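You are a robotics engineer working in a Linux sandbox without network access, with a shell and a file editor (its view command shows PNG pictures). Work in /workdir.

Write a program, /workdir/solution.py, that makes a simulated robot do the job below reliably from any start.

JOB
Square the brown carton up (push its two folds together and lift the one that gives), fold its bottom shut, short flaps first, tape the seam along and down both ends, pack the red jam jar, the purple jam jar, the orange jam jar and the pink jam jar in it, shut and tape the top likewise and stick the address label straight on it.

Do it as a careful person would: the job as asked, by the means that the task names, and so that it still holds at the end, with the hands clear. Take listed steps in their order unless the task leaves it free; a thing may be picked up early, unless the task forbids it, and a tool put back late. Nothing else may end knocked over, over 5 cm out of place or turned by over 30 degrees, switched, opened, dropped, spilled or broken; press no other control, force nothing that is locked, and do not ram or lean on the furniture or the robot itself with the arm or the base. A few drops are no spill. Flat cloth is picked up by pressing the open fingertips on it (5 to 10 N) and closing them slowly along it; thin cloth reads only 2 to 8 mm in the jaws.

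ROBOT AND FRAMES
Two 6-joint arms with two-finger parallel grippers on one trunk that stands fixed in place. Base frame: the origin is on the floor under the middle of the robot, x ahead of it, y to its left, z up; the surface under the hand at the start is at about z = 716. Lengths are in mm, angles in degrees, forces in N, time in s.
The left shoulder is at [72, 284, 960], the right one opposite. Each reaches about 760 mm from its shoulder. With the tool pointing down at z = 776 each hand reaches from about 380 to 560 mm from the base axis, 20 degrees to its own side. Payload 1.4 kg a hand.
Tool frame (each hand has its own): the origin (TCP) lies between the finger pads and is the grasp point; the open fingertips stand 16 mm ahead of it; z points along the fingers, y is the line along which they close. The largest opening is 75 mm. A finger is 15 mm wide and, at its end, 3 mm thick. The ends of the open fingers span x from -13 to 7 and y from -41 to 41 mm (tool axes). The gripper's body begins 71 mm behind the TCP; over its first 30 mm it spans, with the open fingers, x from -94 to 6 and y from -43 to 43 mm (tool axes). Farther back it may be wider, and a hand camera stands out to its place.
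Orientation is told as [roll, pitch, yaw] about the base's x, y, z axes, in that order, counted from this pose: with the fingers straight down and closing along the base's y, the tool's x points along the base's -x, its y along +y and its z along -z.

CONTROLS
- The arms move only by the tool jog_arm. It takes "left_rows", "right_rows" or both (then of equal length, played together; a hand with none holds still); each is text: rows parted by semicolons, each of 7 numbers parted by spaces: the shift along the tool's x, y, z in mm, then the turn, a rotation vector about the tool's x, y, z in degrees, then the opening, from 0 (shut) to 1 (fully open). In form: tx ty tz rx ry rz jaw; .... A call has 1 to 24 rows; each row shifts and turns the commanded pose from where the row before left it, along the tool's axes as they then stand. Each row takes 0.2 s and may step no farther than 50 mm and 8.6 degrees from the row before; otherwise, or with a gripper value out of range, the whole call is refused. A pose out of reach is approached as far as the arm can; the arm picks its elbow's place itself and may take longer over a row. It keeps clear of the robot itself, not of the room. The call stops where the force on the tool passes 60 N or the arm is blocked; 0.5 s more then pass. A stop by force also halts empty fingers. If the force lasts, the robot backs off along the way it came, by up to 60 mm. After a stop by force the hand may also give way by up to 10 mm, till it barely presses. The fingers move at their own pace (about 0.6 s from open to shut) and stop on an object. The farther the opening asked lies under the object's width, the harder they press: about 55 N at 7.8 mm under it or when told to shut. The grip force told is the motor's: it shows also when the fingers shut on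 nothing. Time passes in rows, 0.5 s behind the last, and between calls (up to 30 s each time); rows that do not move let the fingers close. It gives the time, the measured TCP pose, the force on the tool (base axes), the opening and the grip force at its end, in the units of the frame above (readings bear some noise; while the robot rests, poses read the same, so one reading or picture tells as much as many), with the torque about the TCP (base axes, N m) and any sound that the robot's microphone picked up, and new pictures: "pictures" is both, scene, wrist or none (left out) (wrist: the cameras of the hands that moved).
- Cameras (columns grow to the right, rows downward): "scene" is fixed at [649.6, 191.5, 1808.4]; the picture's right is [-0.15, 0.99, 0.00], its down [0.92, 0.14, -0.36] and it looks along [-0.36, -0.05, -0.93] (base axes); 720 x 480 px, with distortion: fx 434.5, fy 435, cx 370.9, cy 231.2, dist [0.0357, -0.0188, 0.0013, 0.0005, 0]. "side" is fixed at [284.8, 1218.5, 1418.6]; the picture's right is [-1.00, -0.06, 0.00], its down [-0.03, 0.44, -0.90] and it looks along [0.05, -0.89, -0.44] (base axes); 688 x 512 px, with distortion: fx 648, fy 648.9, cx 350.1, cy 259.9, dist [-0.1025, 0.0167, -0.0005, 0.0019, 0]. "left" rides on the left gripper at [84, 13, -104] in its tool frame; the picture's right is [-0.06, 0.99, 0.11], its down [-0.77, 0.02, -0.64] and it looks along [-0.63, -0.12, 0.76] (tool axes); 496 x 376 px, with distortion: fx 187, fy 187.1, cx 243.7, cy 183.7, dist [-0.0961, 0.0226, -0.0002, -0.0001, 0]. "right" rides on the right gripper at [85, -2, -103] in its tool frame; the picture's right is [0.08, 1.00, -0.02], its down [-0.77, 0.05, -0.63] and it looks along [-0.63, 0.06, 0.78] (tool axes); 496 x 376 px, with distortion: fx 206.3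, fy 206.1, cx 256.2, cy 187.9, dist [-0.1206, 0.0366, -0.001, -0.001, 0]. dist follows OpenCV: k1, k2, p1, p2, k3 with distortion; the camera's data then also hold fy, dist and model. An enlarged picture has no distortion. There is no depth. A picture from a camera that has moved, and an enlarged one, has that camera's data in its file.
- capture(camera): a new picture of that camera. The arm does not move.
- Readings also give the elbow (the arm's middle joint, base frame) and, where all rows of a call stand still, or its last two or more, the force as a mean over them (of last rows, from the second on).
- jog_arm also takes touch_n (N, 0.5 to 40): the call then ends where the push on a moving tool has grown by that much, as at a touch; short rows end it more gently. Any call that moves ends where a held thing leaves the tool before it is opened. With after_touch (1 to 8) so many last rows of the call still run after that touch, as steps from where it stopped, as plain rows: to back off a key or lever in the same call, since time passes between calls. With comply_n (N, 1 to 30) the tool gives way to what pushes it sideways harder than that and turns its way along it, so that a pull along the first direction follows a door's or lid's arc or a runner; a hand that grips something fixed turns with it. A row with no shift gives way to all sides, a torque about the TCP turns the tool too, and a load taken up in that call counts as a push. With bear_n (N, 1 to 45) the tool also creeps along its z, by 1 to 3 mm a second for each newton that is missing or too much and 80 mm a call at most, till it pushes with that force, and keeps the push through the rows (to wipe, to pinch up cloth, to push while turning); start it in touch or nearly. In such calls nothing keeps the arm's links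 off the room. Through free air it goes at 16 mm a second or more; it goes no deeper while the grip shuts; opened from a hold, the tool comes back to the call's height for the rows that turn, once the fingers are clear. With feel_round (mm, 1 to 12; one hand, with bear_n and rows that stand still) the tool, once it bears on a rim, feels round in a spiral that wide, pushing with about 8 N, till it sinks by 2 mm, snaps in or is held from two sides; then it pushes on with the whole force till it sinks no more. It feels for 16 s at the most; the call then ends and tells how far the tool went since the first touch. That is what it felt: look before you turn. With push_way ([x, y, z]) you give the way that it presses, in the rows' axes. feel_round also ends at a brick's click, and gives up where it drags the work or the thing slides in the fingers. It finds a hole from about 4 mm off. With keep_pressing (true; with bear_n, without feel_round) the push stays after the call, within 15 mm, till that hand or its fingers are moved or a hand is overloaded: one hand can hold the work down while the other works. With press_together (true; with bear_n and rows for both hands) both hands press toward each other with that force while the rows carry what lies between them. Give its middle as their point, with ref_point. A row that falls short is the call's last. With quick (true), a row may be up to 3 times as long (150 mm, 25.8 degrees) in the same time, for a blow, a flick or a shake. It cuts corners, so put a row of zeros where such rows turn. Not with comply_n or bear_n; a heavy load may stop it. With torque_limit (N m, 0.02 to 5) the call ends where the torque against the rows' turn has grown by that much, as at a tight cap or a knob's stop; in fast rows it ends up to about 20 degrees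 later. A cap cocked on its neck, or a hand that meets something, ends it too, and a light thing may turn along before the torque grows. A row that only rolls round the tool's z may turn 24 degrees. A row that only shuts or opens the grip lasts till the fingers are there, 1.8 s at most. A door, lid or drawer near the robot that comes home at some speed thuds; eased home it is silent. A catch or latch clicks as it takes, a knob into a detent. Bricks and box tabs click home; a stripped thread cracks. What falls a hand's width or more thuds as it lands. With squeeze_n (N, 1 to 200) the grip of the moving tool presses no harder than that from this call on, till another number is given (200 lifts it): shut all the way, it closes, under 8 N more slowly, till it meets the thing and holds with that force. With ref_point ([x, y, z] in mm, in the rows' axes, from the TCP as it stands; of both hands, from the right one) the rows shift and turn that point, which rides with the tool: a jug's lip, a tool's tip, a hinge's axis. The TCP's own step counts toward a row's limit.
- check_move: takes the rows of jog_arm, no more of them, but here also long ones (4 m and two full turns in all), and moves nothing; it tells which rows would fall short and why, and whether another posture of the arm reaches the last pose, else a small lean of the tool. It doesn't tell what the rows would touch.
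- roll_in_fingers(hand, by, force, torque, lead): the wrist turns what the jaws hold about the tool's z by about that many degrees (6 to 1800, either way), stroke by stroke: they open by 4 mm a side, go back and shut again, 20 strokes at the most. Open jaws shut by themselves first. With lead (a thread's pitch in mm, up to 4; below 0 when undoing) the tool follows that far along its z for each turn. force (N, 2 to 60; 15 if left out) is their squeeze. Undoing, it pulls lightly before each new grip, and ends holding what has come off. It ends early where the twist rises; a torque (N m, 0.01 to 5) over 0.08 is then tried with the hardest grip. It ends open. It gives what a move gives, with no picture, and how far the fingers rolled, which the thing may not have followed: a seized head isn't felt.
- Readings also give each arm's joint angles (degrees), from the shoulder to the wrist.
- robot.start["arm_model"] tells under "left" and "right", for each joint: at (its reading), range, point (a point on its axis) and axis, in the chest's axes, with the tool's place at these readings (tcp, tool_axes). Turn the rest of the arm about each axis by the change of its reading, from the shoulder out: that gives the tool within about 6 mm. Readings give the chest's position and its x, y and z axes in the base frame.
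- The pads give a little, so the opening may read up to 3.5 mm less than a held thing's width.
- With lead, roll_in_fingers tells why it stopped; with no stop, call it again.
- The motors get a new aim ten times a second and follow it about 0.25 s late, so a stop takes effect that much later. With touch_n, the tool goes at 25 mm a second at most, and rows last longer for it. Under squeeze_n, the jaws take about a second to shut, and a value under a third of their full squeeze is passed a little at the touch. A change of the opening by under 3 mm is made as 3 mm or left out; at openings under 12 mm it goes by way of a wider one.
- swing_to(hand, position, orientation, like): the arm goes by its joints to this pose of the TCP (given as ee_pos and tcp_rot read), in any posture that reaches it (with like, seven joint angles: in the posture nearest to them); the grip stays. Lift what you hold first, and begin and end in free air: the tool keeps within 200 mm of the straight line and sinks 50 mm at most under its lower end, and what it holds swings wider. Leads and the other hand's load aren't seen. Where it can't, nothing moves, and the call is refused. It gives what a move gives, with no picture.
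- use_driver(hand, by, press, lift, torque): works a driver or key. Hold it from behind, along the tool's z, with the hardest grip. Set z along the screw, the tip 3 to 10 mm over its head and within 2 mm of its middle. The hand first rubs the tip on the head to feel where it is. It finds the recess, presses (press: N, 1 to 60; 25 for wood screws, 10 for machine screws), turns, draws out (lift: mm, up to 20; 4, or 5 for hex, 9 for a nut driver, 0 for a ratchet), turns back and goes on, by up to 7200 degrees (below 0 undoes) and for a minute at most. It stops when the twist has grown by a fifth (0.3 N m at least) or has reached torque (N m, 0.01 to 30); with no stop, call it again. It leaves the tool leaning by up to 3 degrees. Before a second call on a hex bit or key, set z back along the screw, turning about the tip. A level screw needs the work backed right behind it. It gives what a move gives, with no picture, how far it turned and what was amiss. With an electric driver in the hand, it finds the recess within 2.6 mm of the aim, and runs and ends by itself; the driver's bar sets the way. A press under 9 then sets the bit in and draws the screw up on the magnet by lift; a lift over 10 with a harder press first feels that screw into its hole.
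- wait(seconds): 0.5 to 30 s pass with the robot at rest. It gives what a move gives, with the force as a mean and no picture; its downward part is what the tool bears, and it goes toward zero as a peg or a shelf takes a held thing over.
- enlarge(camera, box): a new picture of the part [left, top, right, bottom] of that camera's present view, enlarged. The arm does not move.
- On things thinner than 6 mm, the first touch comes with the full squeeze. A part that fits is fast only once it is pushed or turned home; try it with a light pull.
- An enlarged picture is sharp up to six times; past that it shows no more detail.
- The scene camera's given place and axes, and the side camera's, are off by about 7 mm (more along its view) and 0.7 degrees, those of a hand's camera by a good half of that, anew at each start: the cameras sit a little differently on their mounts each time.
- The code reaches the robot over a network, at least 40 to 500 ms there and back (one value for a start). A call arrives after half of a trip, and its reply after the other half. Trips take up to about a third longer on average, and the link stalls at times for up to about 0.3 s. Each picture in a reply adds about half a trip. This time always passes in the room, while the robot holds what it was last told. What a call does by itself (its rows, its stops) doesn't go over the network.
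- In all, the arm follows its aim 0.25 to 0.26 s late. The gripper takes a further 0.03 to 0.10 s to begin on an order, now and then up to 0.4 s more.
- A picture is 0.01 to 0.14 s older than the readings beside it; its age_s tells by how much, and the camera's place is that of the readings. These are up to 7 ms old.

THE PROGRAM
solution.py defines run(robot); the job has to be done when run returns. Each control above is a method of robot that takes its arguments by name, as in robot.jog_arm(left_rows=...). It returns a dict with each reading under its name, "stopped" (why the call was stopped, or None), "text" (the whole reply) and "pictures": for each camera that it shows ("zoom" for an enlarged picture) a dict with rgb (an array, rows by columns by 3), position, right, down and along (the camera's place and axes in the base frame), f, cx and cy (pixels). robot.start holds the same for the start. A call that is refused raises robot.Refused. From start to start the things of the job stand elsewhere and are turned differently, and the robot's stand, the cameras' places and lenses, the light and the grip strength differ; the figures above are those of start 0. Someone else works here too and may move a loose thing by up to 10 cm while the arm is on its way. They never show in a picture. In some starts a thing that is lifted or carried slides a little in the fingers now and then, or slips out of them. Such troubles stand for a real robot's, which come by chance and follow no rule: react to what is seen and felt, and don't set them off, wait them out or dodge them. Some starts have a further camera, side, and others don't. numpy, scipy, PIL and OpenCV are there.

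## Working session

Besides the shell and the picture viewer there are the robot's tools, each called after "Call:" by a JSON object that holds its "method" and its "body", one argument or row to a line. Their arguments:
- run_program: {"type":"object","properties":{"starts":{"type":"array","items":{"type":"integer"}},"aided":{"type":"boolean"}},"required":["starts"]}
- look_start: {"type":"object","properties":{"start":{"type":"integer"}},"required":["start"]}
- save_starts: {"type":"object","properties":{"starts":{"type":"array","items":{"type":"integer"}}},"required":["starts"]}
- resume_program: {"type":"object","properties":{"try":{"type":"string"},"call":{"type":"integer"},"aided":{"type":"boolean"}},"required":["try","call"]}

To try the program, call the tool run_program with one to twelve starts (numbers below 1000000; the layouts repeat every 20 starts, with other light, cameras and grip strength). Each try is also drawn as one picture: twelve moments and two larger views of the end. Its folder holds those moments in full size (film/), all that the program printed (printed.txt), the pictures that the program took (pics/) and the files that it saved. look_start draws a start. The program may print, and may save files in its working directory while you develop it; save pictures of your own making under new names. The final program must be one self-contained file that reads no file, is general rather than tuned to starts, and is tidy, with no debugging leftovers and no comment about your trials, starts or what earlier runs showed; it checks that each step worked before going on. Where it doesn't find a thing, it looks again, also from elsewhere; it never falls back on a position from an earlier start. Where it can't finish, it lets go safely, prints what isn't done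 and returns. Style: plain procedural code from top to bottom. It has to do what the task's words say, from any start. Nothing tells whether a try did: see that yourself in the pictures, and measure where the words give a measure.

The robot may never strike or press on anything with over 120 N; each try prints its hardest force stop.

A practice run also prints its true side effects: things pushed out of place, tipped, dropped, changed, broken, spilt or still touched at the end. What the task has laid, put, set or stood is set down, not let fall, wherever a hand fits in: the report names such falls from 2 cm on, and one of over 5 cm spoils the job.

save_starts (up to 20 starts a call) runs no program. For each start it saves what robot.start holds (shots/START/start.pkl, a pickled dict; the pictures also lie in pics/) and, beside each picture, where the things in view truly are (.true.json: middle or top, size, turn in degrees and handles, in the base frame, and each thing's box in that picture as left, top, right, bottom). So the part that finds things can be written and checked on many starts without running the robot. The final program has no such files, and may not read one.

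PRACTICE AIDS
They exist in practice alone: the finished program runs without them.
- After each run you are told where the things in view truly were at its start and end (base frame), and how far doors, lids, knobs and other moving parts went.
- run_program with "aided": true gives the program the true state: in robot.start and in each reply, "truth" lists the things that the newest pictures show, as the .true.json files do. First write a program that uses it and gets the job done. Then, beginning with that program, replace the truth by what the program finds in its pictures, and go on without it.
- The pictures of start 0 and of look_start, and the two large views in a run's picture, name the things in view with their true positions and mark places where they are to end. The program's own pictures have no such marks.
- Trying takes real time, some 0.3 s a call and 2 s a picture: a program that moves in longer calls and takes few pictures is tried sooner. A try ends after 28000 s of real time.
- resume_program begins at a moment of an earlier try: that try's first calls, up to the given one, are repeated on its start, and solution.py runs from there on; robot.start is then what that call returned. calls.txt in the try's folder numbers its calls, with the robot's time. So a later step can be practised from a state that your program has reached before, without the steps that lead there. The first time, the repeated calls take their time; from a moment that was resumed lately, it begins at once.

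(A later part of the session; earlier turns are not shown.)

Call:
{"method": "run_program", "body": {
  "starts": [42,43,45,51,53,54,44,57,59,55,56,60],
  "aided": true
}}

```text
start 42: the program ran to its end; ended at 1407 s after 756 calls; force stops 0; side effects: none; picture: runs/090_start42/film.png
truly, at the start (base frame, mm): brown carton middle [499.0, 112.0, 720.0], turned -116.0 degrees; jam jar middle [361.0, -297.0, 760.0], turned 146.0 degrees; brown carton inside top [461.0, 131.0, 797.0], turned -116.0 degrees; jam jar middle [409.0, -232.0, 760.0], turned 15.0 degrees; jam jar middle [455.0, -356.0, 760.0], turned -19.0 degrees; jam jar middle [480.0, -281.0, 760.0], turned 119.0 degrees; address label middle [549.0, 507.0, 793.0], turned -115.0 degrees; hand towel middle [296.0, -746.0, 879.0], its own corners [[135.0, -967.0, 879.0], [434.0, -975.0, 879.0], [450.0, -533.0, 879.0], [151.0, -525.0, 879.0]], 100% lying open; brown carton back bottom flap middle [357.0, 14.0, 729.0], turned to 0.0 degrees (shut 90.0, open 0.0); brown carton front bottom flap middle [422.0, 150.0, 720.0], turned to 0.0 degrees (shut 90.0, open 0.0); brown carton left bottom flap middle [436.0, 171.0, 727.0], turned to 0.0 degrees (shut 90.0, open 0.0); soap bar drawer middle [329.0, -684.0, 774.0], slid to 0.0 (shut 0.0, open 270.0); brown carton right bottom flap middle [350.0, -10.0, 723.0], turned to -0.0 degrees (shut 90.0, open 0.0); brown carton back wall middle [435.0, -23.0, 729.0], turned to 178.0 degrees (shut 90.0, open 0.0); brown carton left wall middle [510.0, 135.0, 727.0], turned to 2.0 degrees (shut 90.0, open 0.0); brown carton right wall middle [424.0, -46.0, 723.0], turned to 2.0 degrees (shut 90.0, open 0.0)
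truly, at the end (base frame, mm): brown carton middle [407.0, 85.0, 768.0], turned 34.0 degrees; jam jar middle [465.0, 81.0, 762.0], turned 65.0 degrees; brown carton inside top [450.0, 22.0, 726.0], turned 34.0 degrees; jam jar middle [509.0, 18.0, 762.0], turned 139.0 degrees; jam jar middle [391.0, 29.0, 762.0], turned -111.0 degrees; jam jar middle [433.0, -31.0, 762.0], turned -116.0 degrees; address label middle [438.0, 38.0, 821.0], turned 125.0 degrees; hand towel middle [296.0, -746.0, 879.0], its own corners [[135.0, -967.0, 879.0], [434.0, -975.0, 879.0], [450.0, -533.0, 879.0], [151.0, -525.0, 879.0]], 100% lying open; soap bar drawer middle [329.0, -684.0, 774.0], slid to 0.0 (shut 0.0, open 270.0)
truly, parts that move: brown carton back bottom flap turns from 90 (shut) to 0 (open) degrees: 0 at the start, -73.4 to 90.3 on the way, 90 at the end; brown carton front bottom flap turns from 90 (shut) to 0 (open) degrees: 0 at the start, -0.1 to 90.3 on the way, 90 at the end; brown carton left bottom flap turns from 90 (shut) to 0 (open) degrees: 0 at the start, 0 to 103.8 on the way, 89.7 at the end; soap bar drawer slides from 0 (shut) to 270 (open) mm: 0 at the start, 0 to 0 on the way, 0 at the end; brown carton right bottom flap turns from 90 (shut) to 0 (open) degrees: -0 at the start, -1.2 to 106.1 on the way, 89.7 at the end; brown carton back wall turns from 90 (shut) to 0 (open) degrees: 178 at the start, 45 to 178 on the way, 91.2 at the end; brown carton left wall turns from 90 (shut) to 0 (open) degrees: 2 at the start, 2 to 135 on the way, 88.8 at the end; brown carton right wall turns from 90 (shut) to 0 (open) degrees: 2 at the start, 2 to 135 on the way, 88.8 at the end
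Could not shut and tape the bottom: the long flap has slipped from the finger.
Could not shut and tape the bottom: row 1 (row 1: the arm would meet the other arm; short by 23.0 mm and 3.0 degrees).
The carton is packed, taped and labelled.

start 43: the program ran to its end; ended at 1436 s after 791 calls; force stops 1, the hardest at 60 N; side effects: none; picture: runs/090_start43/film.png
truly, at the start (base frame, mm): brown carton middle [342.0, 13.0, 728.0], turned -113.0 degrees; jam jar middle [354.0, -365.0, 765.0], turned 19.0 degrees; brown carton inside top [303.0, 30.0, 805.0], turned -113.0 degrees; jam jar middle [258.0, -346.0, 765.0], turned 100.0 degrees; jam jar middle [233.0, -450.0, 765.0], turned -85.0 degrees; jam jar middle [310.0, -450.0, 765.0], turned -69.0 degrees; address label middle [369.0, 368.0, 802.0], turned -103.0 degrees; label feeder middle [394.0, 362.0, 764.0], turned -103.0 degrees; red tape gun middle [347.0, 216.0, 755.0], turned -2.0 degrees; brown carton right top flap middle [348.0, -181.0, 731.0], turned to -0.0 degrees (shut 90.0, open 0.0); brown carton back top flap middle [361.0, -159.0, 737.0], turned to 0.0 degrees (shut 90.0, open 0.0); brown carton right wall middle [272.0, -148.0, 731.0], turned to 2.0 degrees (shut 90.0, open 0.0); brown carton back wall middle [282.0, -125.0, 737.0], turned to 178.0 degrees (shut 90.0, open 0.0); jar tray middle [278.0, -410.0, 733.0], turned -106.0 degrees; brown carton right bottom flap middle [196.0, -115.0, 731.0], turned to -0.0 degrees (shut 90.0, open 0.0); brown carton back bottom flap middle [203.0, -90.0, 737.0], turned to 0.0 degrees (shut 90.0, open 0.0)
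truly, at the end (base frame, mm): brown carton middle [454.0, -89.0, 776.0], turned -144.0 degrees; jam jar middle [422.0, 33.0, 767.0], turned -36.0 degrees; brown carton inside top [409.0, -27.0, 734.0], turned -144.0 degrees; jam jar middle [462.0, -22.0, 767.0], turned -74.0 degrees; jam jar middle [349.0, -21.0, 767.0], turned -139.0 degrees; jam jar middle [390.0, -78.0, 767.0], turned 56.0 degrees; address label middle [392.0, -11.0, 828.0], turned 126.0 degrees; hand towel middle [150.0, -846.0, 887.0], its own corners [[-3.0, -1072.0, 887.0], [296.0, -1070.0, 887.0], [296.0, -628.0, 887.0], [-2.0, -630.0, 887.0]], 100% lying open; soap bar drawer middle [180.0, -783.0, 782.0], slid to 0.0 (shut 0.0, open 270.0); jar tray middle [279.0, -408.0, 733.0], turned -106.0 degrees
truly, parts that move: brown carton right top flap turns from 90 (shut) to 0 (open) degrees: -0 at the start, -2.5 to 97.3 on the way, 89.8 at the end; brown carton back top flap turns from 90 (shut) to 0 (open) degrees: 0 at the start, -1.5 to 90.3 on the way, 90.1 at the end; brown carton right wall turns from 90 (shut) to 0 (open) degrees: 2 at the start, 2 to 135 on the way, 89.9 at the end; brown carton back wall turns from 90 (shut) to 0 (open) degrees: 178 at the start, 45 to 178 on the way, 90.1 at the end; brown carton right bottom flap turns from 90 (shut) to 0 (open) degrees: -0 at the start, -0 to 99.4 on the way, 89.7 at the end; brown carton back bottom flap turns from 90 (shut) to 0 (open) degrees: 0 at the start, -74.7 to 90.3 on the way, 90 at the end; soap bar drawer slides from 0 (shut) to 270 (open) mm: 0 at the start, 0 to 0 on the way, 0 at the end; moth block drawer slides from 0 (shut) to 270 (open) mm: 0 at the start, 0 to 0 on the way, 0 at the end
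Could not shut and tape the bottom: row 1 (row 1: the arm would meet the other arm; short by 22.0 mm and 2.0 degrees).
Could not shut and tape the bottom: row 1 (row 1: the arm would meet the other arm; short by 20.0 mm and 2.0 degrees).
Could not stick the label on: stopped in row 1 (left hand): the force on the tool passed its limit at 60 N (the readings are from after the stop); the commanded pose is now the measured one.
The carton is packed, taped and labelled.

start 45: the program ran to its end; ended at 1203 s after 663 calls; force stops 0; side effects: none; picture: runs/090_start45/film.png
truly, at the start (base frame, mm): brown carton middle [459.0, 174.0, 725.0], turned -98.0 degrees; jam jar middle [581.0, -218.0, 764.0], turned -60.0 degrees; brown carton inside top [417.0, 180.0, 802.0], turned -98.0 degrees; jam jar middle [536.0, -168.0, 764.0], turned -53.0 degrees; jam jar middle [513.0, -286.0, 764.0], turned 50.0 degrees; jam jar middle [462.0, -207.0, 764.0], turned 3.0 degrees; address label middle [463.0, 517.0, 799.0], turned -89.0 degrees; brown carton front bottom flap middle [373.0, 186.0, 725.0], turned to 0.0 degrees (shut 90.0, open 0.0); brown carton left bottom flap middle [381.0, 211.0, 732.0], turned to 0.0 degrees (shut 90.0, open 0.0); brown carton back bottom flap middle [352.0, 38.0, 735.0], turned to 0.0 degrees (shut 90.0, open 0.0); brown carton right bottom flap middle [352.0, 13.0, 728.0], turned to -0.0 degrees (shut 90.0, open 0.0); brown carton left wall middle [462.0, 199.0, 732.0], turned to 2.0 degrees (shut 90.0, open 0.0); hand towel middle [322.0, -706.0, 884.0], its own corners [[182.0, -941.0, 885.0], [480.0, -922.0, 885.0], [456.0, -480.0, 885.0], [158.0, -499.0, 885.0]], 100% lying open; brown carton back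 wall middle [437.0, 26.0, 735.0], turned to 178.0 degrees (shut 90.0, open 0.0); soap bar drawer middle [349.0, -641.0, 779.0], slid to 0.0 (shut 0.0, open 270.0); brown carton right wall middle [434.0, 1.0, 728.0], turned to 2.0 degrees (shut 90.0, open 0.0)
truly, at the end (base frame, mm): brown carton middle [379.0, 73.0, 774.0], turned 31.0 degrees; jam jar middle [435.0, 63.0, 766.0], turned 121.0 degrees; brown carton inside top [418.0, 7.0, 731.0], turned 31.0 degrees; jam jar middle [471.0, -1.0, 766.0], turned -3.0 degrees; jam jar middle [361.0, 10.0, 766.0], turned -9.0 degrees; jam jar middle [393.0, -43.0, 766.0], turned 123.0 degrees; address label middle [463.0, 517.0, 799.0], turned -89.0 degrees; brown carton right top flap middle [474.0, 40.0, 818.0], turned to 90.0 degrees (shut 90.0, open 0.0); brown carton back top flap middle [439.0, -25.0, 822.0], turned to 90.3 degrees (shut 90.0, open 0.0); brown carton back wall middle [459.0, -58.0, 774.0], turned to 90.6 degrees (shut 90.0, open 0.0); brown carton right bottom flap middle [474.0, 40.0, 729.0], turned to 89.7 degrees (shut 90.0, open 0.0); brown carton front top flap middle [398.0, 41.0, 822.0], turned to 90.2 degrees (shut 90.0, open 0.0); brown carton back bottom flap middle [439.0, -25.0, 725.0], turned to 90.0 degrees (shut 90.0, open 0.0); brown carton left top flap middle [364.0, -25.0, 818.0], turned to 90.0 degrees (shut 90.0, open 0.0); carton leaflet middle [823.0, 293.0, 856.0], turned -89.0 degrees; brown carton front bottom flap middle [398.0, 41.0, 725.0], turned to 90.0 degrees (shut 90.0, open 0.0)
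truly, parts that move: brown carton front bottom flap turns from 90 (shut) to 0 (open) degrees: 0 at the start, -0.1 to 90.3 on the way, 90 at the end; brown carton left bottom flap turns from 90 (shut) to 0 (open) degrees: 0 at the start, 0 to 97.3 on the way, 89.7 at the end; brown carton back bottom flap turns from 90 (shut) to 0 (open) degrees: 0 at the start, -77.6 to 90.3 on the way, 90 at the end; brown carton right bottom flap turns from 90 (shut) to 0 (open) degrees: -0 at the start, -2.5 to 101 on the way, 89.7 at the end; brown carton left wall turns from 90 (shut) to 0 (open) degrees: 2 at the start, 2 to 92.5 on the way, 89.4 at the end; brown carton back wall turns from 90 (shut) to 0 (open) degrees: 178 at the start, 45 to 178 on the way, 90.6 at the end; soap bar drawer slides from 0 (shut) to 270 (open) mm: 0 at the start, 0 to 0 on the way, 0 at the end; brown carton right wall turns from 90 (shut) to 0 (open) degrees: 2 at the start, 2 to 135 on the way, 89.4 at the end
Could not stick the label on: the thing does not stay in its place.
Could not stick the label on: the thing does not stay in its place.
Could not stick the label on: the thing does not stay in its place.
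Could not stick the label on: the thing does not stay in its place.
Not done: stick the label on.

start 51: the program ran to its end; ended at 773 s after 342 calls; force stops 0; side effects: none; picture: runs/090_start51/film.png
truly, at the start (base frame, mm): brown carton middle [348.0, 9.0, 730.0], turned -93.0 degrees; jam jar middle [367.0, -402.0, 765.0], turned 61.0 degrees; brown carton inside top [306.0, 11.0, 807.0], turned -93.0 degrees; jam jar middle [301.0, -464.0, 765.0], turned 128.0 degrees; jam jar middle [327.0, -524.0, 765.0], turned -150.0 degrees; jam jar middle [400.0, -490.0, 765.0], turned -28.0 degrees; address label middle [375.0, 349.0, 803.0], turned -93.0 degrees; brown carton left bottom flap middle [267.0, 38.0, 736.0], turned to 0.0 degrees (shut 90.0, open 0.0); brown carton front bottom flap middle [261.0, 13.0, 730.0], turned to 0.0 degrees (shut 90.0, open 0.0); soap bar drawer middle [186.0, -799.0, 784.0], slid to 0.0 (shut 0.0, open 270.0); brown carton left wall middle [349.0, 34.0, 736.0], turned to 2.0 degrees (shut 90.0, open 0.0); hand towel middle [155.0, -862.0, 889.0], its own corners [[0.0, -1087.0, 889.0], [299.0, -1088.0, 889.0], [304.0, -645.0, 889.0], [5.0, -644.0, 889.0]], 100% lying open; brown carton back bottom flap middle [253.0, -136.0, 739.0], turned to 0.0 degrees (shut 90.0, open 0.0); brown carton back wall middle [340.0, -141.0, 739.0], turned to 178.0 degrees (shut 90.0, open 0.0); brown carton right bottom flap middle [256.0, -162.0, 732.0], turned to -0.0 degrees (shut 90.0, open 0.0); brown carton right wall middle [338.0, -166.0, 732.0], turned to 2.0 degrees (shut 90.0, open 0.0)
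truly, at the end (base frame, mm): brown carton middle [412.0, -78.0, 852.0], turned 37.0 degrees; jam jar middle [367.0, -402.0, 765.0], turned 61.0 degrees; brown carton inside top [366.0, -16.0, 894.0], turned 37.0 degrees; jam jar middle [301.0, -464.0, 765.0], turned 128.0 degrees; jam jar middle [327.0, -524.0, 765.0], turned -150.0 degrees; jam jar middle [400.0, -490.0, 765.0], turned -28.0 degrees; address label middle [375.0, 349.0, 803.0], turned -93.0 degrees; brown carton front bottom flap middle [405.0, -68.0, 937.0], turned to 17.4 degrees (shut 90.0, open 0.0); brown carton left bottom flap middle [314.0, -55.0, 903.0], turned to 79.8 degrees (shut 90.0, open 0.0); brown carton right bottom flap middle [416.0, 22.0, 902.0], turned to 81.6 degrees (shut 90.0, open 0.0); brown carton left wall middle [284.0, -78.0, 852.0], turned to 90.2 degrees (shut 90.0, open 0.0); brown carton right wall middle [446.0, 45.0, 852.0], turned to 90.2 degrees (shut 90.0, open 0.0); brown carton back bottom flap middle [306.0, 60.0, 933.0], turned to -31.4 degrees (shut 90.0, open 0.0); brown carton front top flap middle [412.0, -78.0, 766.0], turned to -1.2 degrees (shut 90.0, open 0.0); brown carton back wall middle [318.0, 44.0, 852.0], turned to 89.8 degrees (shut 90.0, open 0.0); brown carton left top flap middle [283.0, -78.0, 770.0], turned to -0.9 degrees (shut 90.0, open 0.0)
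truly, parts that move: brown carton left bottom flap turns from 90 (shut) to 0 (open) degrees: 0 at the start, -3 to 104 on the way, 79.8 at the end; brown carton front bottom flap turns from 90 (shut) to 0 (open) degrees: 0 at the start, -0.1 to 41.1 on the way, 17.4 at the end; soap bar drawer slides from 0 (shut) to 270 (open) mm: 0 at the start, 0 to 0 on the way, 0 at the end; brown carton left wall turns from 90 (shut) to 0 (open) degrees: 2 at the start, 2 to 135 on the way, 90.2 at the end; brown carton back bottom flap turns from 90 (shut) to 0 (open) degrees: 0 at the start, -71.5 to 0 on the way, -31.4 at the end; brown carton back wall turns from 90 (shut) to 0 (open) degrees: 178 at the start, 45 to 178 on the way, 89.8 at the end; brown carton right bottom flap turns from 90 (shut) to 0 (open) degrees: -0 at the start, -0.4 to 106.1 on the way, 81.6 at the end; brown carton right wall turns from 90 (shut) to 0 (open) degrees: 2 at the start, 2 to 135 on the way, 90.2 at the end
Could not shut and tape the bottom: the long flap has slipped from the finger.
Could not shut and tape the bottom: the long flap has slipped from the finger.
Could not shut and tape the bottom: the long flap has slipped from the finger.
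Could not shut and tape the bottom: the long flap has slipped from the finger.
Not done: shut and tape the bottom, turn the carton over, set the carton straight, pack the red jam jar, pack the purple jam jar, pack the orange jam jar, pack the pink jam jar, shut and tape the top, put the tape gun back, stick the label on.

start 53: the program ran to its end; ended at 494 s after 303 calls; force stops 0; side effects: none; picture: runs/090_start53/film.png
truly, at the start (base frame, mm): jam jar middle [455.0, -335.0, 751.0], turned 73.0 degrees; brown carton inside top [295.0, 97.0, 790.0], turned -99.0 degrees; jam jar middle [413.0, -236.0, 751.0], turned 63.0 degrees; jam jar middle [391.0, -371.0, 751.0], turned 72.0 degrees; jam jar middle [347.0, -274.0, 751.0], turned -46.0 degrees; address label middle [362.0, 433.0, 787.0], turned -83.0 degrees; brown carton back bottom flap middle [228.0, -44.0, 723.0], turned to 0.0 degrees (shut 90.0, open 0.0); brown carton front bottom flap middle [252.0, 104.0, 714.0], turned to 0.0 degrees (shut 90.0, open 0.0); brown carton left bottom flap middle [259.0, 129.0, 720.0], turned to 0.0 degrees (shut 90.0, open 0.0); brown carton back wall middle [313.0, -57.0, 723.0], turned to 178.0 degrees (shut 90.0, open 0.0); soap bar drawer middle [209.0, -726.0, 767.0], slid to 0.0 (shut 0.0, open 270.0); brown carton left wall middle [341.0, 115.0, 720.0], turned to 2.0 degrees (shut 90.0, open 0.0); hand towel middle [179.0, -790.0, 873.0], its own corners [[31.0, -1019.0, 873.0], [330.0, -1011.0, 873.0], [322.0, -569.0, 873.0], [23.0, -577.0, 873.0]], 100% lying open; brown carton right wall middle [309.0, -82.0, 716.0], turned to 2.0 degrees (shut 90.0, open 0.0); brown carton back top flap middle [398.0, -71.0, 723.0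], turned to 0.0 degrees (shut 90.0, open 0.0); brown carton left top flap middle [422.0, 102.0, 720.0], turned to 0.0 degrees (shut 90.0, open 0.0)
truly, at the end (base frame, mm): brown carton middle [408.0, 8.0, 836.0], turned 38.0 degrees; jam jar middle [455.0, -335.0, 751.0], turned 73.0 degrees; brown carton inside top [361.0, 69.0, 878.0], turned 38.0 degrees; jam jar middle [413.0, -236.0, 751.0], turned 63.0 degrees; jam jar middle [391.0, -371.0, 751.0], turned 72.0 degrees; jam jar middle [347.0, -274.0, 751.0], turned -46.0 degrees; address label middle [362.0, 433.0, 787.0], turned -83.0 degrees; brown carton front bottom flap middle [402.0, 15.0, 921.0], turned to 13.8 degrees (shut 90.0, open 0.0); brown carton right bottom flap middle [442.0, 131.0, 918.0], turned to 0.4 degrees (shut 90.0, open 0.0); brown carton left bottom flap middle [310.0, 29.0, 888.0], turned to 77.7 degrees (shut 90.0, open 0.0); brown carton back bottom flap middle [303.0, 143.0, 918.0], turned to -27.7 degrees (shut 90.0, open 0.0); brown carton back wall middle [314.0, 129.0, 836.0], turned to 89.9 degrees (shut 90.0, open 0.0); brown carton right wall middle [442.0, 131.0, 836.0], turned to 90.1 degrees (shut 90.0, open 0.0); brown carton left wall middle [280.0, 7.0, 836.0], turned to 90.1 degrees (shut 90.0, open 0.0); brown carton front top flap middle [409.0, 7.0, 750.0], turned to -1.5 degrees (shut 90.0, open 0.0); brown carton right top flap middle [441.0, 130.0, 753.0], turned to 0.7 degrees (shut 90.0, open 0.0)
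truly, parts that move: brown carton back bottom flap turns from 90 (shut) to 0 (open) degrees: 0 at the start, -74.3 to 0 on the way, -27.7 at the end; brown carton front bottom flap turns from 90 (shut) to 0 (open) degrees: 0 at the start, -1.2 to 26.4 on the way, 13.8 at the end; brown carton left bottom flap turns from 90 (shut) to 0 (open) degrees: 0 at the start, -2.8 to 130 on the way, 77.7 at the end; brown carton back wall turns from 90 (shut) to 0 (open) degrees: 178 at the start, 45 to 178 on the way, 89.9 at the end; soap bar drawer slides from 0 (shut) to 270 (open) mm: 0 at the start, 0 to 0 on the way, 0 at the end; brown carton left wall turns from 90 (shut) to 0 (open) degrees: 2 at the start, 2 to 135 on the way, 90.1 at the end; brown carton right wall turns from 90 (shut) to 0 (open) degrees: 2 at the start, 2 to 135 on the way, 90.1 at the end; brown carton back top flap turns from 90 (shut) to 0 (open) degrees: 0 at the start, -1.3 to 3.3 on the way, 1.8 at the end
Could not shut and tape the bottom: the fingers do not come down on both short flaps.
Could not shut and tape the bottom: stopped in row 1 (left hand): the arm was blocked (forearm on the other arm); the commanded pose is now the measured one.
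The left arm keeps its count for now: it found no way there; nothing moved
The right arm keeps its count for now: it found no way there; nothing moved
The right arm keeps its count for now: it found no way there; nothing moved
Could not shut and tape the bottom: the flap does not fold.
Could not shut and tape the bottom: the flap does not fold.
Not done: shut and tape the bottom, turn the carton over, set the carton straight, pack the red jam jar, pack the purple jam jar, pack the orange jam jar, pack the pink jam jar, shut and tape the top, put the tape gun back, stick the label on.

start 54: the program ran to its end; ended at 1018 s after 549 calls; force stops 0; side effects: none; picture: runs/090_start54/film.png
truly, at the start (base frame, mm): brown carton middle [450.0, 0.0, 717.0], turned -75.0 degrees; jam jar middle [528.0, -445.0, 753.0], turned 168.0 degrees; brown carton inside top [409.0, -10.0, 794.0], turned -75.0 degrees; jam jar middle [460.0, -366.0, 753.0], turned -82.0 degrees; jam jar middle [366.0, -404.0, 753.0], turned -10.0 degrees; jam jar middle [414.0, -466.0, 753.0], turned -165.0 degrees; address label middle [540.0, 400.0, 790.0], turned -119.0 degrees; label feeder middle [563.0, 387.0, 753.0], turned -119.0 degrees; red tape gun middle [476.0, 210.0, 744.0], turned 16.0 degrees; brown carton back bottom flap middle [404.0, -167.0, 726.0], turned to 0.0 degrees (shut 90.0, open 0.0); brown carton right bottom flap middle [414.0, -190.0, 720.0], turned to -0.0 degrees (shut 90.0, open 0.0); brown carton back wall middle [488.0, -145.0, 726.0], turned to 178.0 degrees (shut 90.0, open 0.0); brown carton right wall middle [494.0, -169.0, 720.0], turned to 2.0 degrees (shut 90.0, open 0.0); jar tray middle [447.0, -422.0, 721.0], turned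 -161.0 degrees; brown carton front bottom flap middle [366.0, -22.0, 717.0], turned to 0.0 degrees (shut 90.0, open 0.0); brown carton left bottom flap middle [364.0, 4.0, 723.0], turned to 0.0 degrees (shut 90.0, open 0.0)
truly, at the end (base frame, mm): brown carton middle [513.0, -63.0, 767.0], turned -151.0 degrees; jam jar middle [491.0, 57.0, 755.0], turned 47.0 degrees; brown carton inside top [476.0, 4.0, 724.0], turned -151.0 degrees; jam jar middle [529.0, -6.0, 756.0], turned 39.0 degrees; jam jar middle [413.0, 17.0, 755.0], turned -46.0 degrees; jam jar middle [453.0, -49.0, 756.0], turned -45.0 degrees; address label middle [540.0, 400.0, 790.0], turned -119.0 degrees; brown carton front top flap middle [512.0, -61.0, 854.0], turned to 1.0 degrees (shut 90.0, open 0.0); brown carton back top flap middle [436.0, 69.0, 851.0], turned to 3.3 degrees (shut 90.0, open 0.0); brown carton right top flap middle [386.0, -45.0, 849.0], turned to 1.5 degrees (shut 90.0, open 0.0); brown carton back wall middle [435.0, 70.0, 765.0], turned to 91.3 degrees (shut 90.0, open 0.0); brown carton left top flap middle [562.0, 54.0, 849.0], turned to 1.3 degrees (shut 90.0, open 0.0); brown carton right wall middle [386.0, -46.0, 766.0], turned to 88.7 degrees (shut 90.0, open 0.0); brown carton front bottom flap middle [495.0, -30.0, 718.0], turned to 89.2 degrees (shut 90.0, open 0.0); brown carton right bottom flap middle [419.0, -28.0, 722.0], turned to 89.7 degrees (shut 90.0, open 0.0); brown carton back bottom flap middle [454.0, 36.0, 717.0], turned to 89.9 degrees (shut 90.0, open 0.0)
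truly, parts that move: brown carton back bottom flap turns from 90 (shut) to 0 (open) degrees: 0 at the start, -80.1 to 90.3 on the way, 89.9 at the end; brown carton right bottom flap turns from 90 (shut) to 0 (open) degrees: -0 at the start, -0.7 to 100.7 on the way, 89.7 at the end; brown carton back wall turns from 90 (shut) to 0 (open) degrees: 178 at the start, 45 to 178 on the way, 91.3 at the end; brown carton right wall turns from 90 (shut) to 0 (open) degrees: 2 at the start, 2 to 135 on the way, 88.7 at the end; brown carton front bottom flap turns from 90 (shut) to 0 (open) degrees: 0 at the start, -0.1 to 90.3 on the way, 89.2 at the end; brown carton left bottom flap turns from 90 (shut) to 0 (open) degrees: 0 at the start, -3.1 to 100.8 on the way, 89.7 at the end; soap bar drawer slides from 0 (shut) to 270 (open) mm: 0 at the start, 0 to 0 on the way, 0 at the end; brown carton left wall turns from 90 (shut) to 0 (open) degrees: 2 at the start, 2 to 106.8 on the way, 88.7 at the end
Could not shut and tape the top: the flap does not fold.
Could not shut and tape the top: the flap does not fold.
Could not shut and tape the top: the carton does not stand square.
Could not shut and tape the top: the carton does not stand square.
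Not done: shut and tape the top, put the tape gun back, stick the label on.

start 44: the program ran to its end; ended at 1122 s after 626 calls; force stops 0; side effects: none; picture: runs/090_start44/film.png
truly, at the start (base frame, mm): brown carton middle [321.0, 45.0, 730.0], turned -89.0 degrees; jam jar middle [297.0, -417.0, 769.0], turned 116.0 degrees; brown carton inside top [279.0, 45.0, 807.0], turned -89.0 degrees; jam jar middle [307.0, -343.0, 769.0], turned 126.0 degrees; jam jar middle [227.0, -348.0, 769.0], turned 51.0 degrees; jam jar middle [229.0, -415.0, 769.0], turned 14.0 degrees; address label middle [430.0, 412.0, 804.0], turned -97.0 degrees; brown carton left bottom flap middle [239.0, 70.0, 737.0], turned to 0.0 degrees (shut 90.0, open 0.0); brown carton front bottom flap middle [235.0, 45.0, 730.0], turned to 0.0 degrees (shut 90.0, open 0.0); brown carton left wall middle [321.0, 71.0, 737.0], turned to 2.0 degrees (shut 90.0, open 0.0); brown carton back bottom flap middle [236.0, -105.0, 739.0], turned to 0.0 degrees (shut 90.0, open 0.0); jar tray middle [274.0, -385.0, 734.0], turned 174.0 degrees; brown carton back wall middle [323.0, -104.0, 739.0], turned to 178.0 degrees (shut 90.0, open 0.0); brown carton right bottom flap middle [241.0, -130.0, 733.0], turned to -0.0 degrees (shut 90.0, open 0.0); brown carton right wall middle [323.0, -130.0, 733.0], turned to 2.0 degrees (shut 90.0, open 0.0); brown carton left top flap middle [403.0, 71.0, 737.0], turned to 0.0 degrees (shut 90.0, open 0.0)
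truly, at the end (base frame, mm): brown carton middle [451.0, -106.0, 778.0], turned -150.0 degrees; jam jar middle [389.0, -94.0, 771.0], turned -123.0 degrees; brown carton inside top [412.0, -40.0, 736.0], turned -150.0 degrees; jam jar middle [467.0, -47.0, 771.0], turned -149.0 degrees; jam jar middle [353.0, -33.0, 771.0], turned -69.0 degrees; jam jar middle [433.0, 11.0, 771.0], turned -82.0 degrees; address label middle [394.0, -21.0, 829.0], turned 119.0 degrees; hand towel middle [151.0, -811.0, 889.0], its own corners [[-7.0, -1034.0, 889.0], [292.0, -1039.0, 889.0], [303.0, -596.0, 889.0], [4.0, -591.0, 889.0]], 100% lying open; soap bar drawer middle [183.0, -748.0, 784.0], slid to 0.0 (shut 0.0, open 270.0); jar tray middle [274.0, -385.0, 734.0], turned 174.0 degrees
truly, parts that move: brown carton left bottom flap turns from 90 (shut) to 0 (open) degrees: 0 at the start, -2.7 to 98.7 on the way, 89.7 at the end; brown carton front bottom flap turns from 90 (shut) to 0 (open) degrees: 0 at the start, -0.5 to 90.3 on the way, 90 at the end; brown carton left wall turns from 90 (shut) to 0 (open) degrees: 2 at the start, 2 to 135 on the way, 89.6 at the end; brown carton back bottom flap turns from 90 (shut) to 0 (open) degrees: 0 at the start, -78.3 to 90.3 on the way, 90 at the end; brown carton back wall turns from 90 (shut) to 0 (open) degrees: 178 at the start, 45 to 178 on the way, 90.4 at the end; brown carton right bottom flap turns from 90 (shut) to 0 (open) degrees: -0 at the start, -0.7 to 100.1 on the way, 89.7 at the end; brown carton right wall turns from 90 (shut) to 0 (open) degrees: 2 at the start, 2 to 135 on the way, 89.6 at the end; brown carton left top flap turns from 90 (shut) to 0 (open) degrees: 0 at the start, -4.1 to 100.6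 on the way, 89.9 at the end
Could not shut and tape the top: the flap does not fold.
The carton is packed, taped and labelled.

start 57: the program ran to its end; ended at 1982 s after 1173 calls; force stops 0; side effects: none; picture: runs/090_start57/film.png
truly, at the start (base frame, mm): brown carton middle [413.0, -35.0, 726.0], turned -88.0 degrees; jam jar middle [502.0, -402.0, 765.0], turned 76.0 degrees; brown carton inside top [371.0, -36.0, 803.0], turned -88.0 degrees; jam jar middle [463.0, -479.0, 765.0], turned 95.0 degrees; jam jar middle [534.0, -498.0, 765.0], turned -80.0 degrees; jam jar middle [436.0, -386.0, 765.0], turned 14.0 degrees; address label middle [367.0, 360.0, 799.0], turned -115.0 degrees; label feeder middle [390.0, 349.0, 762.0], turned -115.0 degrees; hand towel middle [302.0, -889.0, 885.0], its own corners [[166.0, -1126.0, 885.0], [464.0, -1102.0, 885.0], [433.0, -661.0, 885.0], [135.0, -684.0, 885.0]], 100% lying open; soap bar drawer middle [328.0, -824.0, 780.0], slid to 0.0 (shut 0.0, open 270.0); red tape gun middle [424.0, 184.0, 753.0], turned 2.0 degrees; jar tray middle [482.0, -444.0, 730.0], turned -171.0 degrees; piston middle [488.0, 406.0, 573.0], turned -88.0 degrees; brown carton left bottom flap middle [330.0, -13.0, 732.0], turned to 0.0 degrees (shut 90.0, open 0.0)
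truly, at the end (base frame, mm): brown carton middle [487.0, -84.0, 774.0], turned -154.0 degrees; jam jar middle [479.0, 41.0, 767.0], turned 11.0 degrees; brown carton inside top [453.0, -15.0, 732.0], turned -154.0 degrees; jam jar middle [513.0, -30.0, 767.0], turned -150.0 degrees; jam jar middle [399.0, 3.0, 767.0], turned 131.0 degrees; jam jar middle [436.0, -69.0, 767.0], turned 129.0 degrees; address label middle [367.0, 360.0, 799.0], turned -115.0 degrees; brown carton front top flap middle [470.0, -50.0, 822.0], turned to 90.2 degrees (shut 90.0, open 0.0); brown carton right top flap middle [399.0, -43.0, 818.0], turned to 89.9 degrees (shut 90.0, open 0.0); red tape gun middle [554.0, 368.0, 753.0], turned -58.0 degrees; label feeder middle [390.0, 349.0, 762.0], turned -115.0 degrees; brown carton back top flap middle [441.0, 22.0, 823.0], turned to 89.5 degrees (shut 90.0, open 0.0); brown carton left top flap middle [512.0, 15.0, 818.0], turned to 89.9 degrees (shut 90.0, open 0.0); brown carton right wall middle [364.0, -59.0, 774.0], turned to 91.9 degrees (shut 90.0, open 0.0); brown carton left wall middle [547.0, 30.0, 774.0], turned to 91.9 degrees (shut 90.0, open 0.0); brown carton front bottom flap middle [470.0, -50.0, 726.0], turned to 90.0 degrees (shut 90.0, open 0.0)
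truly, parts that move: soap bar drawer slides from 0 (shut) to 270 (open) mm: 0 at the start, 0 to 0 on the way, 0 at the end; brown carton left bottom flap turns from 90 (shut) to 0 (open) degrees: 0 at the start, -3.1 to 102.6 on the way, 89.7 at the end; brown carton back bottom flap turns from 90 (shut) to 0 (open) degrees: 0 at the start, -65.1 to 90.3 on the way, 90 at the end; brown carton back wall turns from 90 (shut) to 0 (open) degrees: 178 at the start, 45 to 178 on the way, 88.1 at the end; brown carton left wall turns from 90 (shut) to 0 (open) degrees: 2 at the start, 2 to 135 on the way, 91.9 at the end; brown carton back top flap turns from 90 (shut) to 0 (open) degrees: 0 at the start, -1.8 to 90.3 on the way, 89.5 at the end; brown carton front bottom flap turns from 90 (shut) to 0 (open) degrees: 0 at the start, -0.1 to 90.3 on the way, 90 at the end; brown carton right wall turns from 90 (shut) to 0 (open) degrees: 2 at the start, 2 to 135 on the way, 91.9 at the end
Could not shut and tape the bottom: the hand is held back.
Could not shut and tape the top: the hand is held back.
Could not shut and tape the top: the hand is held back.
Could not shut and tape the top: the hand is held back.
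Could not shut and tape the top: the hand is held back.
Not done: shut and tape the top, put the tape gun back, stick the label on.

start 59: the program ran to its end; ended at 1246 s after 606 calls; force stops 0; side effects: none; picture: runs/090_start59/film.png
truly, at the start (base frame, mm): jam jar middle [397.0, -208.0, 762.0], turned -114.0 degrees; brown carton inside top [399.0, 149.0, 803.0], turned -85.0 degrees; jam jar middle [423.0, -276.0, 762.0], turned 78.0 degrees; jam jar middle [462.0, -184.0, 762.0], turned -109.0 degrees; jam jar middle [492.0, -284.0, 762.0], turned -29.0 degrees; address label middle [448.0, 555.0, 800.0], turned -91.0 degrees; brown carton left bottom flap middle [357.0, 171.0, 733.0], turned to 0.0 degrees (shut 90.0, open 0.0); brown carton front bottom flap middle [355.0, 145.0, 726.0], turned to 0.0 degrees (shut 90.0, open 0.0); brown carton left wall middle [439.0, 177.0, 733.0], turned to 2.0 degrees (shut 90.0, open 0.0); brown carton back bottom flap middle [367.0, -4.0, 735.0], turned to 0.0 degrees (shut 90.0, open 0.0); hand towel middle [390.0, -713.0, 885.0], its own corners [[259.0, -953.0, 885.0], [556.0, -923.0, 885.0], [516.0, -483.0, 885.0], [219.0, -512.0, 885.0]], 100% lying open; brown carton right bottom flap middle [373.0, -29.0, 729.0], turned to -0.0 degrees (shut 90.0, open 0.0); brown carton back wall middle [453.0, 3.0, 735.0], turned to 178.0 degrees (shut 90.0, open 0.0); brown carton left top flap middle [522.0, 184.0, 733.0], turned to 0.0 degrees (shut 90.0, open 0.0); soap bar drawer middle [415.0, -647.0, 780.0], slid to 0.0 (shut 0.0, open 270.0); brown carton front top flap middle [527.0, 159.0, 726.0], turned to 0.0 degrees (shut 90.0, open 0.0)
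truly, at the end (base frame, mm): brown carton middle [403.0, 95.0, 774.0], turned 33.0 degrees; jam jar middle [463.0, 89.0, 764.0], turned 128.0 degrees; brown carton inside top [445.0, 31.0, 732.0], turned 33.0 degrees; jam jar middle [500.0, 26.0, 764.0], turned -158.0 degrees; jam jar middle [387.0, 38.0, 764.0], turned -166.0 degrees; jam jar middle [425.0, -22.0, 764.0], turned 94.0 degrees; address label middle [428.0, 40.0, 827.0], turned 120.0 degrees; hand towel middle [390.0, -713.0, 885.0], its own corners [[259.0, -953.0, 885.0], [556.0, -923.0, 885.0], [516.0, -483.0, 885.0], [219.0, -512.0, 885.0]], 100% lying open; soap bar drawer middle [415.0, -647.0, 780.0], slid to 0.0 (shut 0.0, open 270.0); label feeder middle [474.0, 554.0, 762.0], turned -91.0 degrees
truly, parts that move: brown carton left bottom flap turns from 90 (shut) to 0 (open) degrees: 0 at the start, -0.3 to 103.2 on the way, 89.7 at the end; brown carton front bottom flap turns from 90 (shut) to 0 (open) degrees: 0 at the start, -0.1 to 90.3 on the way, 90 at the end; brown carton left wall turns from 90 (shut) to 0 (open) degrees: 2 at the start, 2 to 135 on the way, 90.4 at the end; brown carton back bottom flap turns from 90 (shut) to 0 (open) degrees: 0 at the start, -70.4 to 90.3 on the way, 90 at the end; brown carton right bottom flap turns from 90 (shut) to 0 (open) degrees: -0 at the start, -1.9 to 103.6 on the way, 89.7 at the end; brown carton back wall turns from 90 (shut) to 0 (open) degrees: 178 at the start, 45 to 178 on the way, 89.6 at the end; brown carton left top flap turns from 90 (shut) to 0 (open) degrees: 0 at the start, -1.5 to 104.4 on the way, 89.8 at the end; soap bar drawer slides from 0 (shut) to 270 (open) mm: 0 at the start, 0 to 0 on the way, 0 at the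 end
The carton is packed, taped and labelled.

start 55: the program ran to its end; ended at 1235 s after 661 calls; force stops 0; side effects: none; picture: runs/090_start55/film.png
truly, at the start (base frame, mm): brown carton middle [504.0, 59.0, 712.0], turned -69.0 degrees; jam jar middle [512.0, -391.0, 751.0], turned 128.0 degrees; brown carton inside top [465.0, 44.0, 789.0], turned -69.0 degrees; jam jar middle [527.0, -306.0, 751.0], turned 171.0 degrees; jam jar middle [579.0, -408.0, 751.0], turned -90.0 degrees; jam jar middle [616.0, -310.0, 751.0], turned 141.0 degrees; address label middle [539.0, 456.0, 786.0], turned -97.0 degrees; label feeder middle [565.0, 453.0, 748.0], turned -97.0 degrees; red tape gun middle [488.0, 292.0, 739.0], turned -2.0 degrees; hand towel middle [331.0, -786.0, 871.0], its own corners [[180.0, -1014.0, 871.0], [479.0, -1009.0, 871.0], [476.0, -567.0, 871.0], [177.0, -572.0, 871.0]], 100% lying open; soap bar drawer middle [361.0, -723.0, 766.0], slid to 0.0 (shut 0.0, open 270.0)
truly, at the end (base frame, mm): brown carton middle [494.0, -32.0, 760.0], turned -144.0 degrees; jam jar middle [472.0, 76.0, 754.0], turned 107.0 degrees; brown carton inside top [449.0, 31.0, 718.0], turned -144.0 degrees; jam jar middle [508.0, 25.0, 754.0], turned -39.0 degrees; jam jar middle [390.0, 34.0, 754.0], turned 110.0 degrees; jam jar middle [430.0, -25.0, 754.0], turned 25.0 degrees; address label middle [439.0, 45.0, 810.0], turned 126.0 degrees; hand towel middle [331.0, -786.0, 871.0], its own corners [[180.0, -1014.0, 871.0], [479.0, -1009.0, 871.0], [476.0, -567.0, 871.0], [177.0, -572.0, 871.0]], 100% lying open; soap bar drawer middle [361.0, -723.0, 766.0], slid to 0.0 (shut 0.0, open 270.0)
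truly, parts that move: soap bar drawer slides from 0 (shut) to 270 (open) mm: 0 at the start, 0 to 0 on the way, 0 at the end; moth block drawer slides from 0 (shut) to 270 (open) mm: 0 at the start, 0 to 0 on the way, 0 at the end; brown carton left bottom flap turns from 90 (shut) to 0 (open) degrees: 0 at the start, -3.2 to 94.6 on the way, 89.7 at the end; brown carton front bottom flap turns from 90 (shut) to 0 (open) degrees: 0 at the start, -0.1 to 90.3 on the way, 90 at the end; brown carton left wall turns from 90 (shut) to 0 (open) degrees: 2 at the start, 2 to 135 on the way, 90.1 at the end; brown carton left top flap turns from 90 (shut) to 0 (open) degrees: 0 at the start, -0.8 to 94.8 on the way, 89.9 at the end; brown carton back bottom flap turns from 90 (shut) to 0 (open) degrees: 0 at the start, -79.9 to 90.3 on the way, 90 at the end; brown carton front top flap turns from 90 (shut) to 0 (open) degrees: 0 at the start, -12.6 to 90.3 on the way, 90.2 at the end
Could not shut and tape the bottom: the fingers do not come down on both short flaps.
The carton is packed, taped and labelled.

start 56: the program ran to its end; ended at 735 s after 462 calls; force stops 0; side effects: none; picture: runs/090_start56/film.png
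truly, at the start (base frame, mm): jam jar middle [434.0, -439.0, 752.0], turned -117.0 degrees; brown carton inside top [384.0, 4.0, 790.0], turned -97.0 degrees; jam jar middle [483.0, -496.0, 752.0], turned -125.0 degrees; jam jar middle [472.0, -367.0, 752.0], turned -178.0 degrees; jam jar middle [518.0, -426.0, 752.0], turned -24.0 degrees; address label middle [551.0, 404.0, 786.0], turned -108.0 degrees; brown carton left bottom flap middle [347.0, 35.0, 719.0], turned to 0.0 degrees (shut 90.0, open 0.0); brown carton front bottom flap middle [340.0, 10.0, 713.0], turned to 0.0 degrees (shut 90.0, open 0.0); brown carton left wall middle [429.0, 24.0, 719.0], turned to 2.0 degrees (shut 90.0, open 0.0); brown carton right bottom flap middle [322.0, -164.0, 715.0], turned to -0.0 degrees (shut 90.0, open 0.0); brown carton right wall middle [404.0, -175.0, 715.0], turned to 2.0 degrees (shut 90.0, open 0.0); brown carton back bottom flap middle [321.0, -139.0, 722.0], turned to 0.0 degrees (shut 90.0, open 0.0); jar tray middle [485.0, -426.0, 717.0], turned -134.0 degrees; brown carton back wall middle [407.0, -150.0, 722.0], turned to 178.0 degrees (shut 90.0, open 0.0); brown carton right top flap middle [485.0, -185.0, 715.0], turned to -0.0 degrees (shut 90.0, open 0.0); brown carton back top flap middle [492.0, -161.0, 722.0], turned to 0.0 degrees (shut 90.0, open 0.0)
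truly, at the end (base frame, mm): brown carton middle [455.0, -102.0, 835.0], turned 36.0 degrees; jam jar middle [434.0, -439.0, 752.0], turned -117.0 degrees; brown carton inside top [411.0, -39.0, 877.0], turned 36.0 degrees; jam jar middle [483.0, -496.0, 752.0], turned -125.0 degrees; jam jar middle [472.0, -367.0, 752.0], turned -178.0 degrees; jam jar middle [518.0, -426.0, 752.0], turned -24.0 degrees; address label middle [551.0, 404.0, 786.0], turned -108.0 degrees; brown carton front bottom flap middle [438.0, -77.0, 907.0], turned to 51.9 degrees (shut 90.0, open 0.0); brown carton back bottom flap middle [384.0, -1.0, 907.0], turned to 51.9 degrees (shut 90.0, open 0.0); brown carton right bottom flap middle [463.0, -2.0, 881.0], turned to 87.1 degrees (shut 90.0, open 0.0); brown carton left bottom flap middle [359.0, -76.0, 881.0], turned to 87.1 degrees (shut 90.0, open 0.0); brown carton right wall middle [494.0, 20.0, 835.0], turned to 89.9 degrees (shut 90.0, open 0.0); red tape gun middle [354.0, 410.0, 740.0], turned -35.0 degrees; brown carton back wall middle [366.0, 24.0, 835.0], turned to 90.1 degrees (shut 90.0, open 0.0); brown carton left wall middle [328.0, -98.0, 835.0], turned to 89.9 degrees (shut 90.0, open 0.0); brown carton right top flap middle [493.0, 20.0, 753.0], turned to 0.3 degrees (shut 90.0, open 0.0)
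truly, parts that move: brown carton left bottom flap turns from 90 (shut) to 0 (open) degrees: 0 at the start, -3.2 to 99.6 on the way, 87.1 at the end; brown carton front bottom flap turns from 90 (shut) to 0 (open) degrees: 0 at the start, -0.1 to 90.3 on the way, 51.9 at the end; brown carton left wall turns from 90 (shut) to 0 (open) degrees: 2 at the start, 2 to 135 on the way, 89.9 at the end; brown carton right bottom flap turns from 90 (shut) to 0 (open) degrees: -0 at the start, -0.2 to 102.6 on the way, 87.1 at the end; brown carton right wall turns from 90 (shut) to 0 (open) degrees: 2 at the start, 2 to 135 on the way, 89.9 at the end; brown carton back bottom flap turns from 90 (shut) to 0 (open) degrees: 0 at the start, -68.8 to 90.3 on the way, 51.9 at the end; brown carton back wall turns from 90 (shut) to 0 (open) degrees: 178 at the start, 45 to 178 on the way, 90.1 at the end; brown carton right top flap turns from 90 (shut) to 0 (open) degrees: -0 at the start, -0 to 0.4 on the way, 0.3 at the end
Could not shut and tape the bottom: the thing does not stay in its place.
Could not shut and tape the bottom: the thing does not stay in its place.
Could not shut and tape the bottom: the thing does not stay in its place.
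Could not shut and tape the bottom: the thing does not stay in its place.
Not done: shut and tape the bottom, turn the carton over, set the carton straight, pack the red jam jar, pack the purple jam jar, pack the orange jam jar, pack the pink jam jar, shut and tape the top, put the tape gun back, stick the label on.

start 60: the program ran to its end; ended at 1757 s after 895 calls; force stops 0; side effects: none; picture: runs/090_start60/film.png
truly, at the start (base frame, mm): brown carton middle [369.0, 43.0, 718.0], turned -121.0 degrees; jam jar middle [200.0, -473.0, 756.0], turned 165.0 degrees; brown carton inside top [333.0, 65.0, 794.0], turned -121.0 degrees; jam jar middle [276.0, -470.0, 756.0], turned 31.0 degrees; jam jar middle [204.0, -359.0, 756.0], turned -46.0 degrees; jam jar middle [298.0, -369.0, 756.0], turned 140.0 degrees; address label middle [305.0, 418.0, 791.0], turned -88.0 degrees; brown carton back bottom flap middle [218.0, -41.0, 727.0], turned to 0.0 degrees (shut 90.0, open 0.0); brown carton back wall middle [292.0, -85.0, 727.0], turned to 178.0 degrees (shut 90.0, open 0.0); jar tray middle [259.0, -417.0, 721.0], turned 173.0 degrees; brown carton right bottom flap middle [208.0, -64.0, 720.0], turned to -0.0 degrees (shut 90.0, open 0.0); brown carton right wall middle [279.0, -107.0, 720.0], turned to 2.0 degrees (shut 90.0, open 0.0); brown carton front bottom flap middle [295.0, 88.0, 718.0], turned to 0.0 degrees (shut 90.0, open 0.0); brown carton left bottom flap middle [311.0, 107.0, 724.0], turned to 0.0 degrees (shut 90.0, open 0.0); brown carton left wall middle [382.0, 65.0, 724.0], turned to 2.0 degrees (shut 90.0, open 0.0); brown carton back top flap middle [366.0, -129.0, 727.0], turned to 0.0 degrees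 (shut 90.0, open 0.0)
truly, at the end (base frame, mm): brown carton middle [450.0, -53.0, 766.0], turned -141.0 degrees; jam jar middle [414.0, 60.0, 759.0], turned 117.0 degrees; brown carton inside top [402.0, 7.0, 724.0], turned -141.0 degrees; jam jar middle [456.0, 8.0, 759.0], turned 161.0 degrees; jam jar middle [347.0, 8.0, 759.0], turned -102.0 degrees; jam jar middle [390.0, -48.0, 759.0], turned -55.0 degrees; address label middle [305.0, 418.0, 791.0], turned -88.0 degrees; carton leaflet middle [742.0, 180.0, 848.0], turned -99.0 degrees; brown carton left top flap middle [452.0, 48.0, 810.0], turned to 90.0 degrees (shut 90.0, open 0.0); brown carton left wall middle [482.0, 72.0, 766.0], turned to 91.1 degrees (shut 90.0, open 0.0); brown carton back top flap middle [380.0, 39.0, 814.0], turned to 90.2 degrees (shut 90.0, open 0.0); brown carton front top flap middle [426.0, -23.0, 814.0], turned to 90.3 degrees (shut 90.0, open 0.0); red tape gun middle [364.0, 260.0, 745.0], turned -5.0 degrees; brown carton left bottom flap middle [452.0, 48.0, 721.0], turned to 89.7 degrees (shut 90.0, open 0.0); hand towel middle [186.0, -833.0, 877.0], its own corners [[44.0, -1067.0, 877.0], [343.0, -1050.0, 877.0], [322.0, -608.0, 877.0], [24.0, -625.0, 877.0]], 100% lying open; brown carton back wall middle [356.0, 68.0, 766.0], turned to 88.9 degrees (shut 90.0, open 0.0)
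truly, parts that move: brown carton back bottom flap turns from 90 (shut) to 0 (open) degrees: 0 at the start, -66.6 to 90.3 on the way, 90 at the end; brown carton back wall turns from 90 (shut) to 0 (open) degrees: 178 at the start, 45 to 178 on the way, 88.9 at the end; brown carton right bottom flap turns from 90 (shut) to 0 (open) degrees: -0 at the start, -0.2 to 99.3 on the way, 89.7 at the end; brown carton right wall turns from 90 (shut) to 0 (open) degrees: 2 at the start, 2 to 135 on the way, 91.1 at the end; brown carton front bottom flap turns from 90 (shut) to 0 (open) degrees: 0 at the start, -0.1 to 90.3 on the way, 90 at the end; brown carton left bottom flap turns from 90 (shut) to 0 (open) degrees: 0 at the start, -3.6 to 98.9 on the way, 89.7 at the end; brown carton left wall turns from 90 (shut) to 0 (open) degrees: 2 at the start, 2 to 135 on the way, 91.1 at the end; brown carton back top flap turns from 90 (shut) to 0 (open) degrees: 0 at the start, -1.7 to 90.3 on the way, 90.2 at the end
Could not shut and tape the bottom: the hand is held back.
Could not shut and tape the bottom: stopped in row 22 (left hand): the held thing left the tool; the commanded pose is now the measured one.
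Could not stick the label on: the thing does not stay in its place.
Could not stick the label on: the thing does not stay in its place.
Could not stick the label on: the thing does not stay in its place.
Could not stick the label on: the thing does not stay in its place.
Not done: stick the label on.
```

```bash
cd /workdir && mkdir -p out/c14a && cp src/* out/c14a/ && dev/t 090 45 1 9 | cut -c1-140; dev/t 090 60 3 12 | cut -c1-140; dev/t 090 56 1 8 | cut -c1-140
```

```text
[571] see 3 (377,74,773) y31 sk89 (90,90,90,90)(90,90,90,90) (0.86) ERR (-1,1,-1) y0 sk0 (0,_,_,0)(0,0,-1,0)
[575] label (463.1,515.7,1.0) 0.94 1.00
[575] label grasp (40,1) take 38: 20 lay (-1,34) 20
[578] label (752.4,103.3,0.8) 0.70 0.57
[578]    ~lean l 11
[581] label (463.1,515.7,1.1) 0.95 1.00
[584] label (752.4,103.3,0.9) 0.70 0.57
[584]    ~lean l 11
[587] label (463.1,515.7,1.1) 0.95 1.00
[587] TROUBLE the thing does not stay in its place stick_label:2129 approach:1178
[795] label (305.2,418.5,2.0) 0.91 1.00
[795] label grasp (30,1) take 68: 10 lay (-1,34) 20
[798] label (655.3,196.1,80.9) 0.64 0.57
[798]    ~lean l 39
[798]    !! LIMIT left 32 / 34 [-21.5  68.5  26.6  87.   69.5 122. ]
[799]    !! LIMIT left 15 / 17 [-21.5  68.5  26.6  87.   69.5 122. ]
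[802] label (305.2,418.6,2.2) 0.80 0.98
[806] label (655.3,196.1,80.9) 0.64 0.57
[806]    ~lean l 39
[806]    !! LIMIT left 32 / 34 [-21.5  68.5  26.6  87.   69.5 122. ]
[807]    !! LIMIT left 15 / 17 [-21.5  68.5  26.6  87.   69.5 122. ]
[810] label (305.2,418.6,2.2) 0.80 0.98
[810] TROUBLE the thing does not stay in its place stick_label:2129 approach:1178
[247] @ press gun (-153,-9,140) y39 t94 carton (-6,1,-2) y-1 in hand (13,6,-2) roller (-116,2,5) F (4,0,0) R (18,3,52) g21.6 []
[255] @ half gun (-60,-8,212) y22 t96 carton (-4,1,-9) y-1 in hand (10,4,-3) roller (-44,-2,62) F (1,-1,-7) R (20,3,45) g21.6 []
[264] @ laid gun (354,410,740) y-35 t0 g59.6 []
[265] see 1 (363,25,837) y39 sk89 (90,90,90,90) (0.92) ERR (-3,-3,2) y1 sk1 (_,0,_,_)(2,0,0,0)
[268] gun (347.6,407.2,-35.9) 0.60 0.85
[271] gun (355.9,420.8,-59.9) 0.49 0.74
[274] gun (347.6,407.2,-35.6) 0.53 0.84
[277] gun (355.9,420.8,-59.9) 0.49 0.76
[277] TROUBLE the thing does not stay in its place shut_and_tape:2190 tape_seam:1876 take_gun:1800 approach:1178
```

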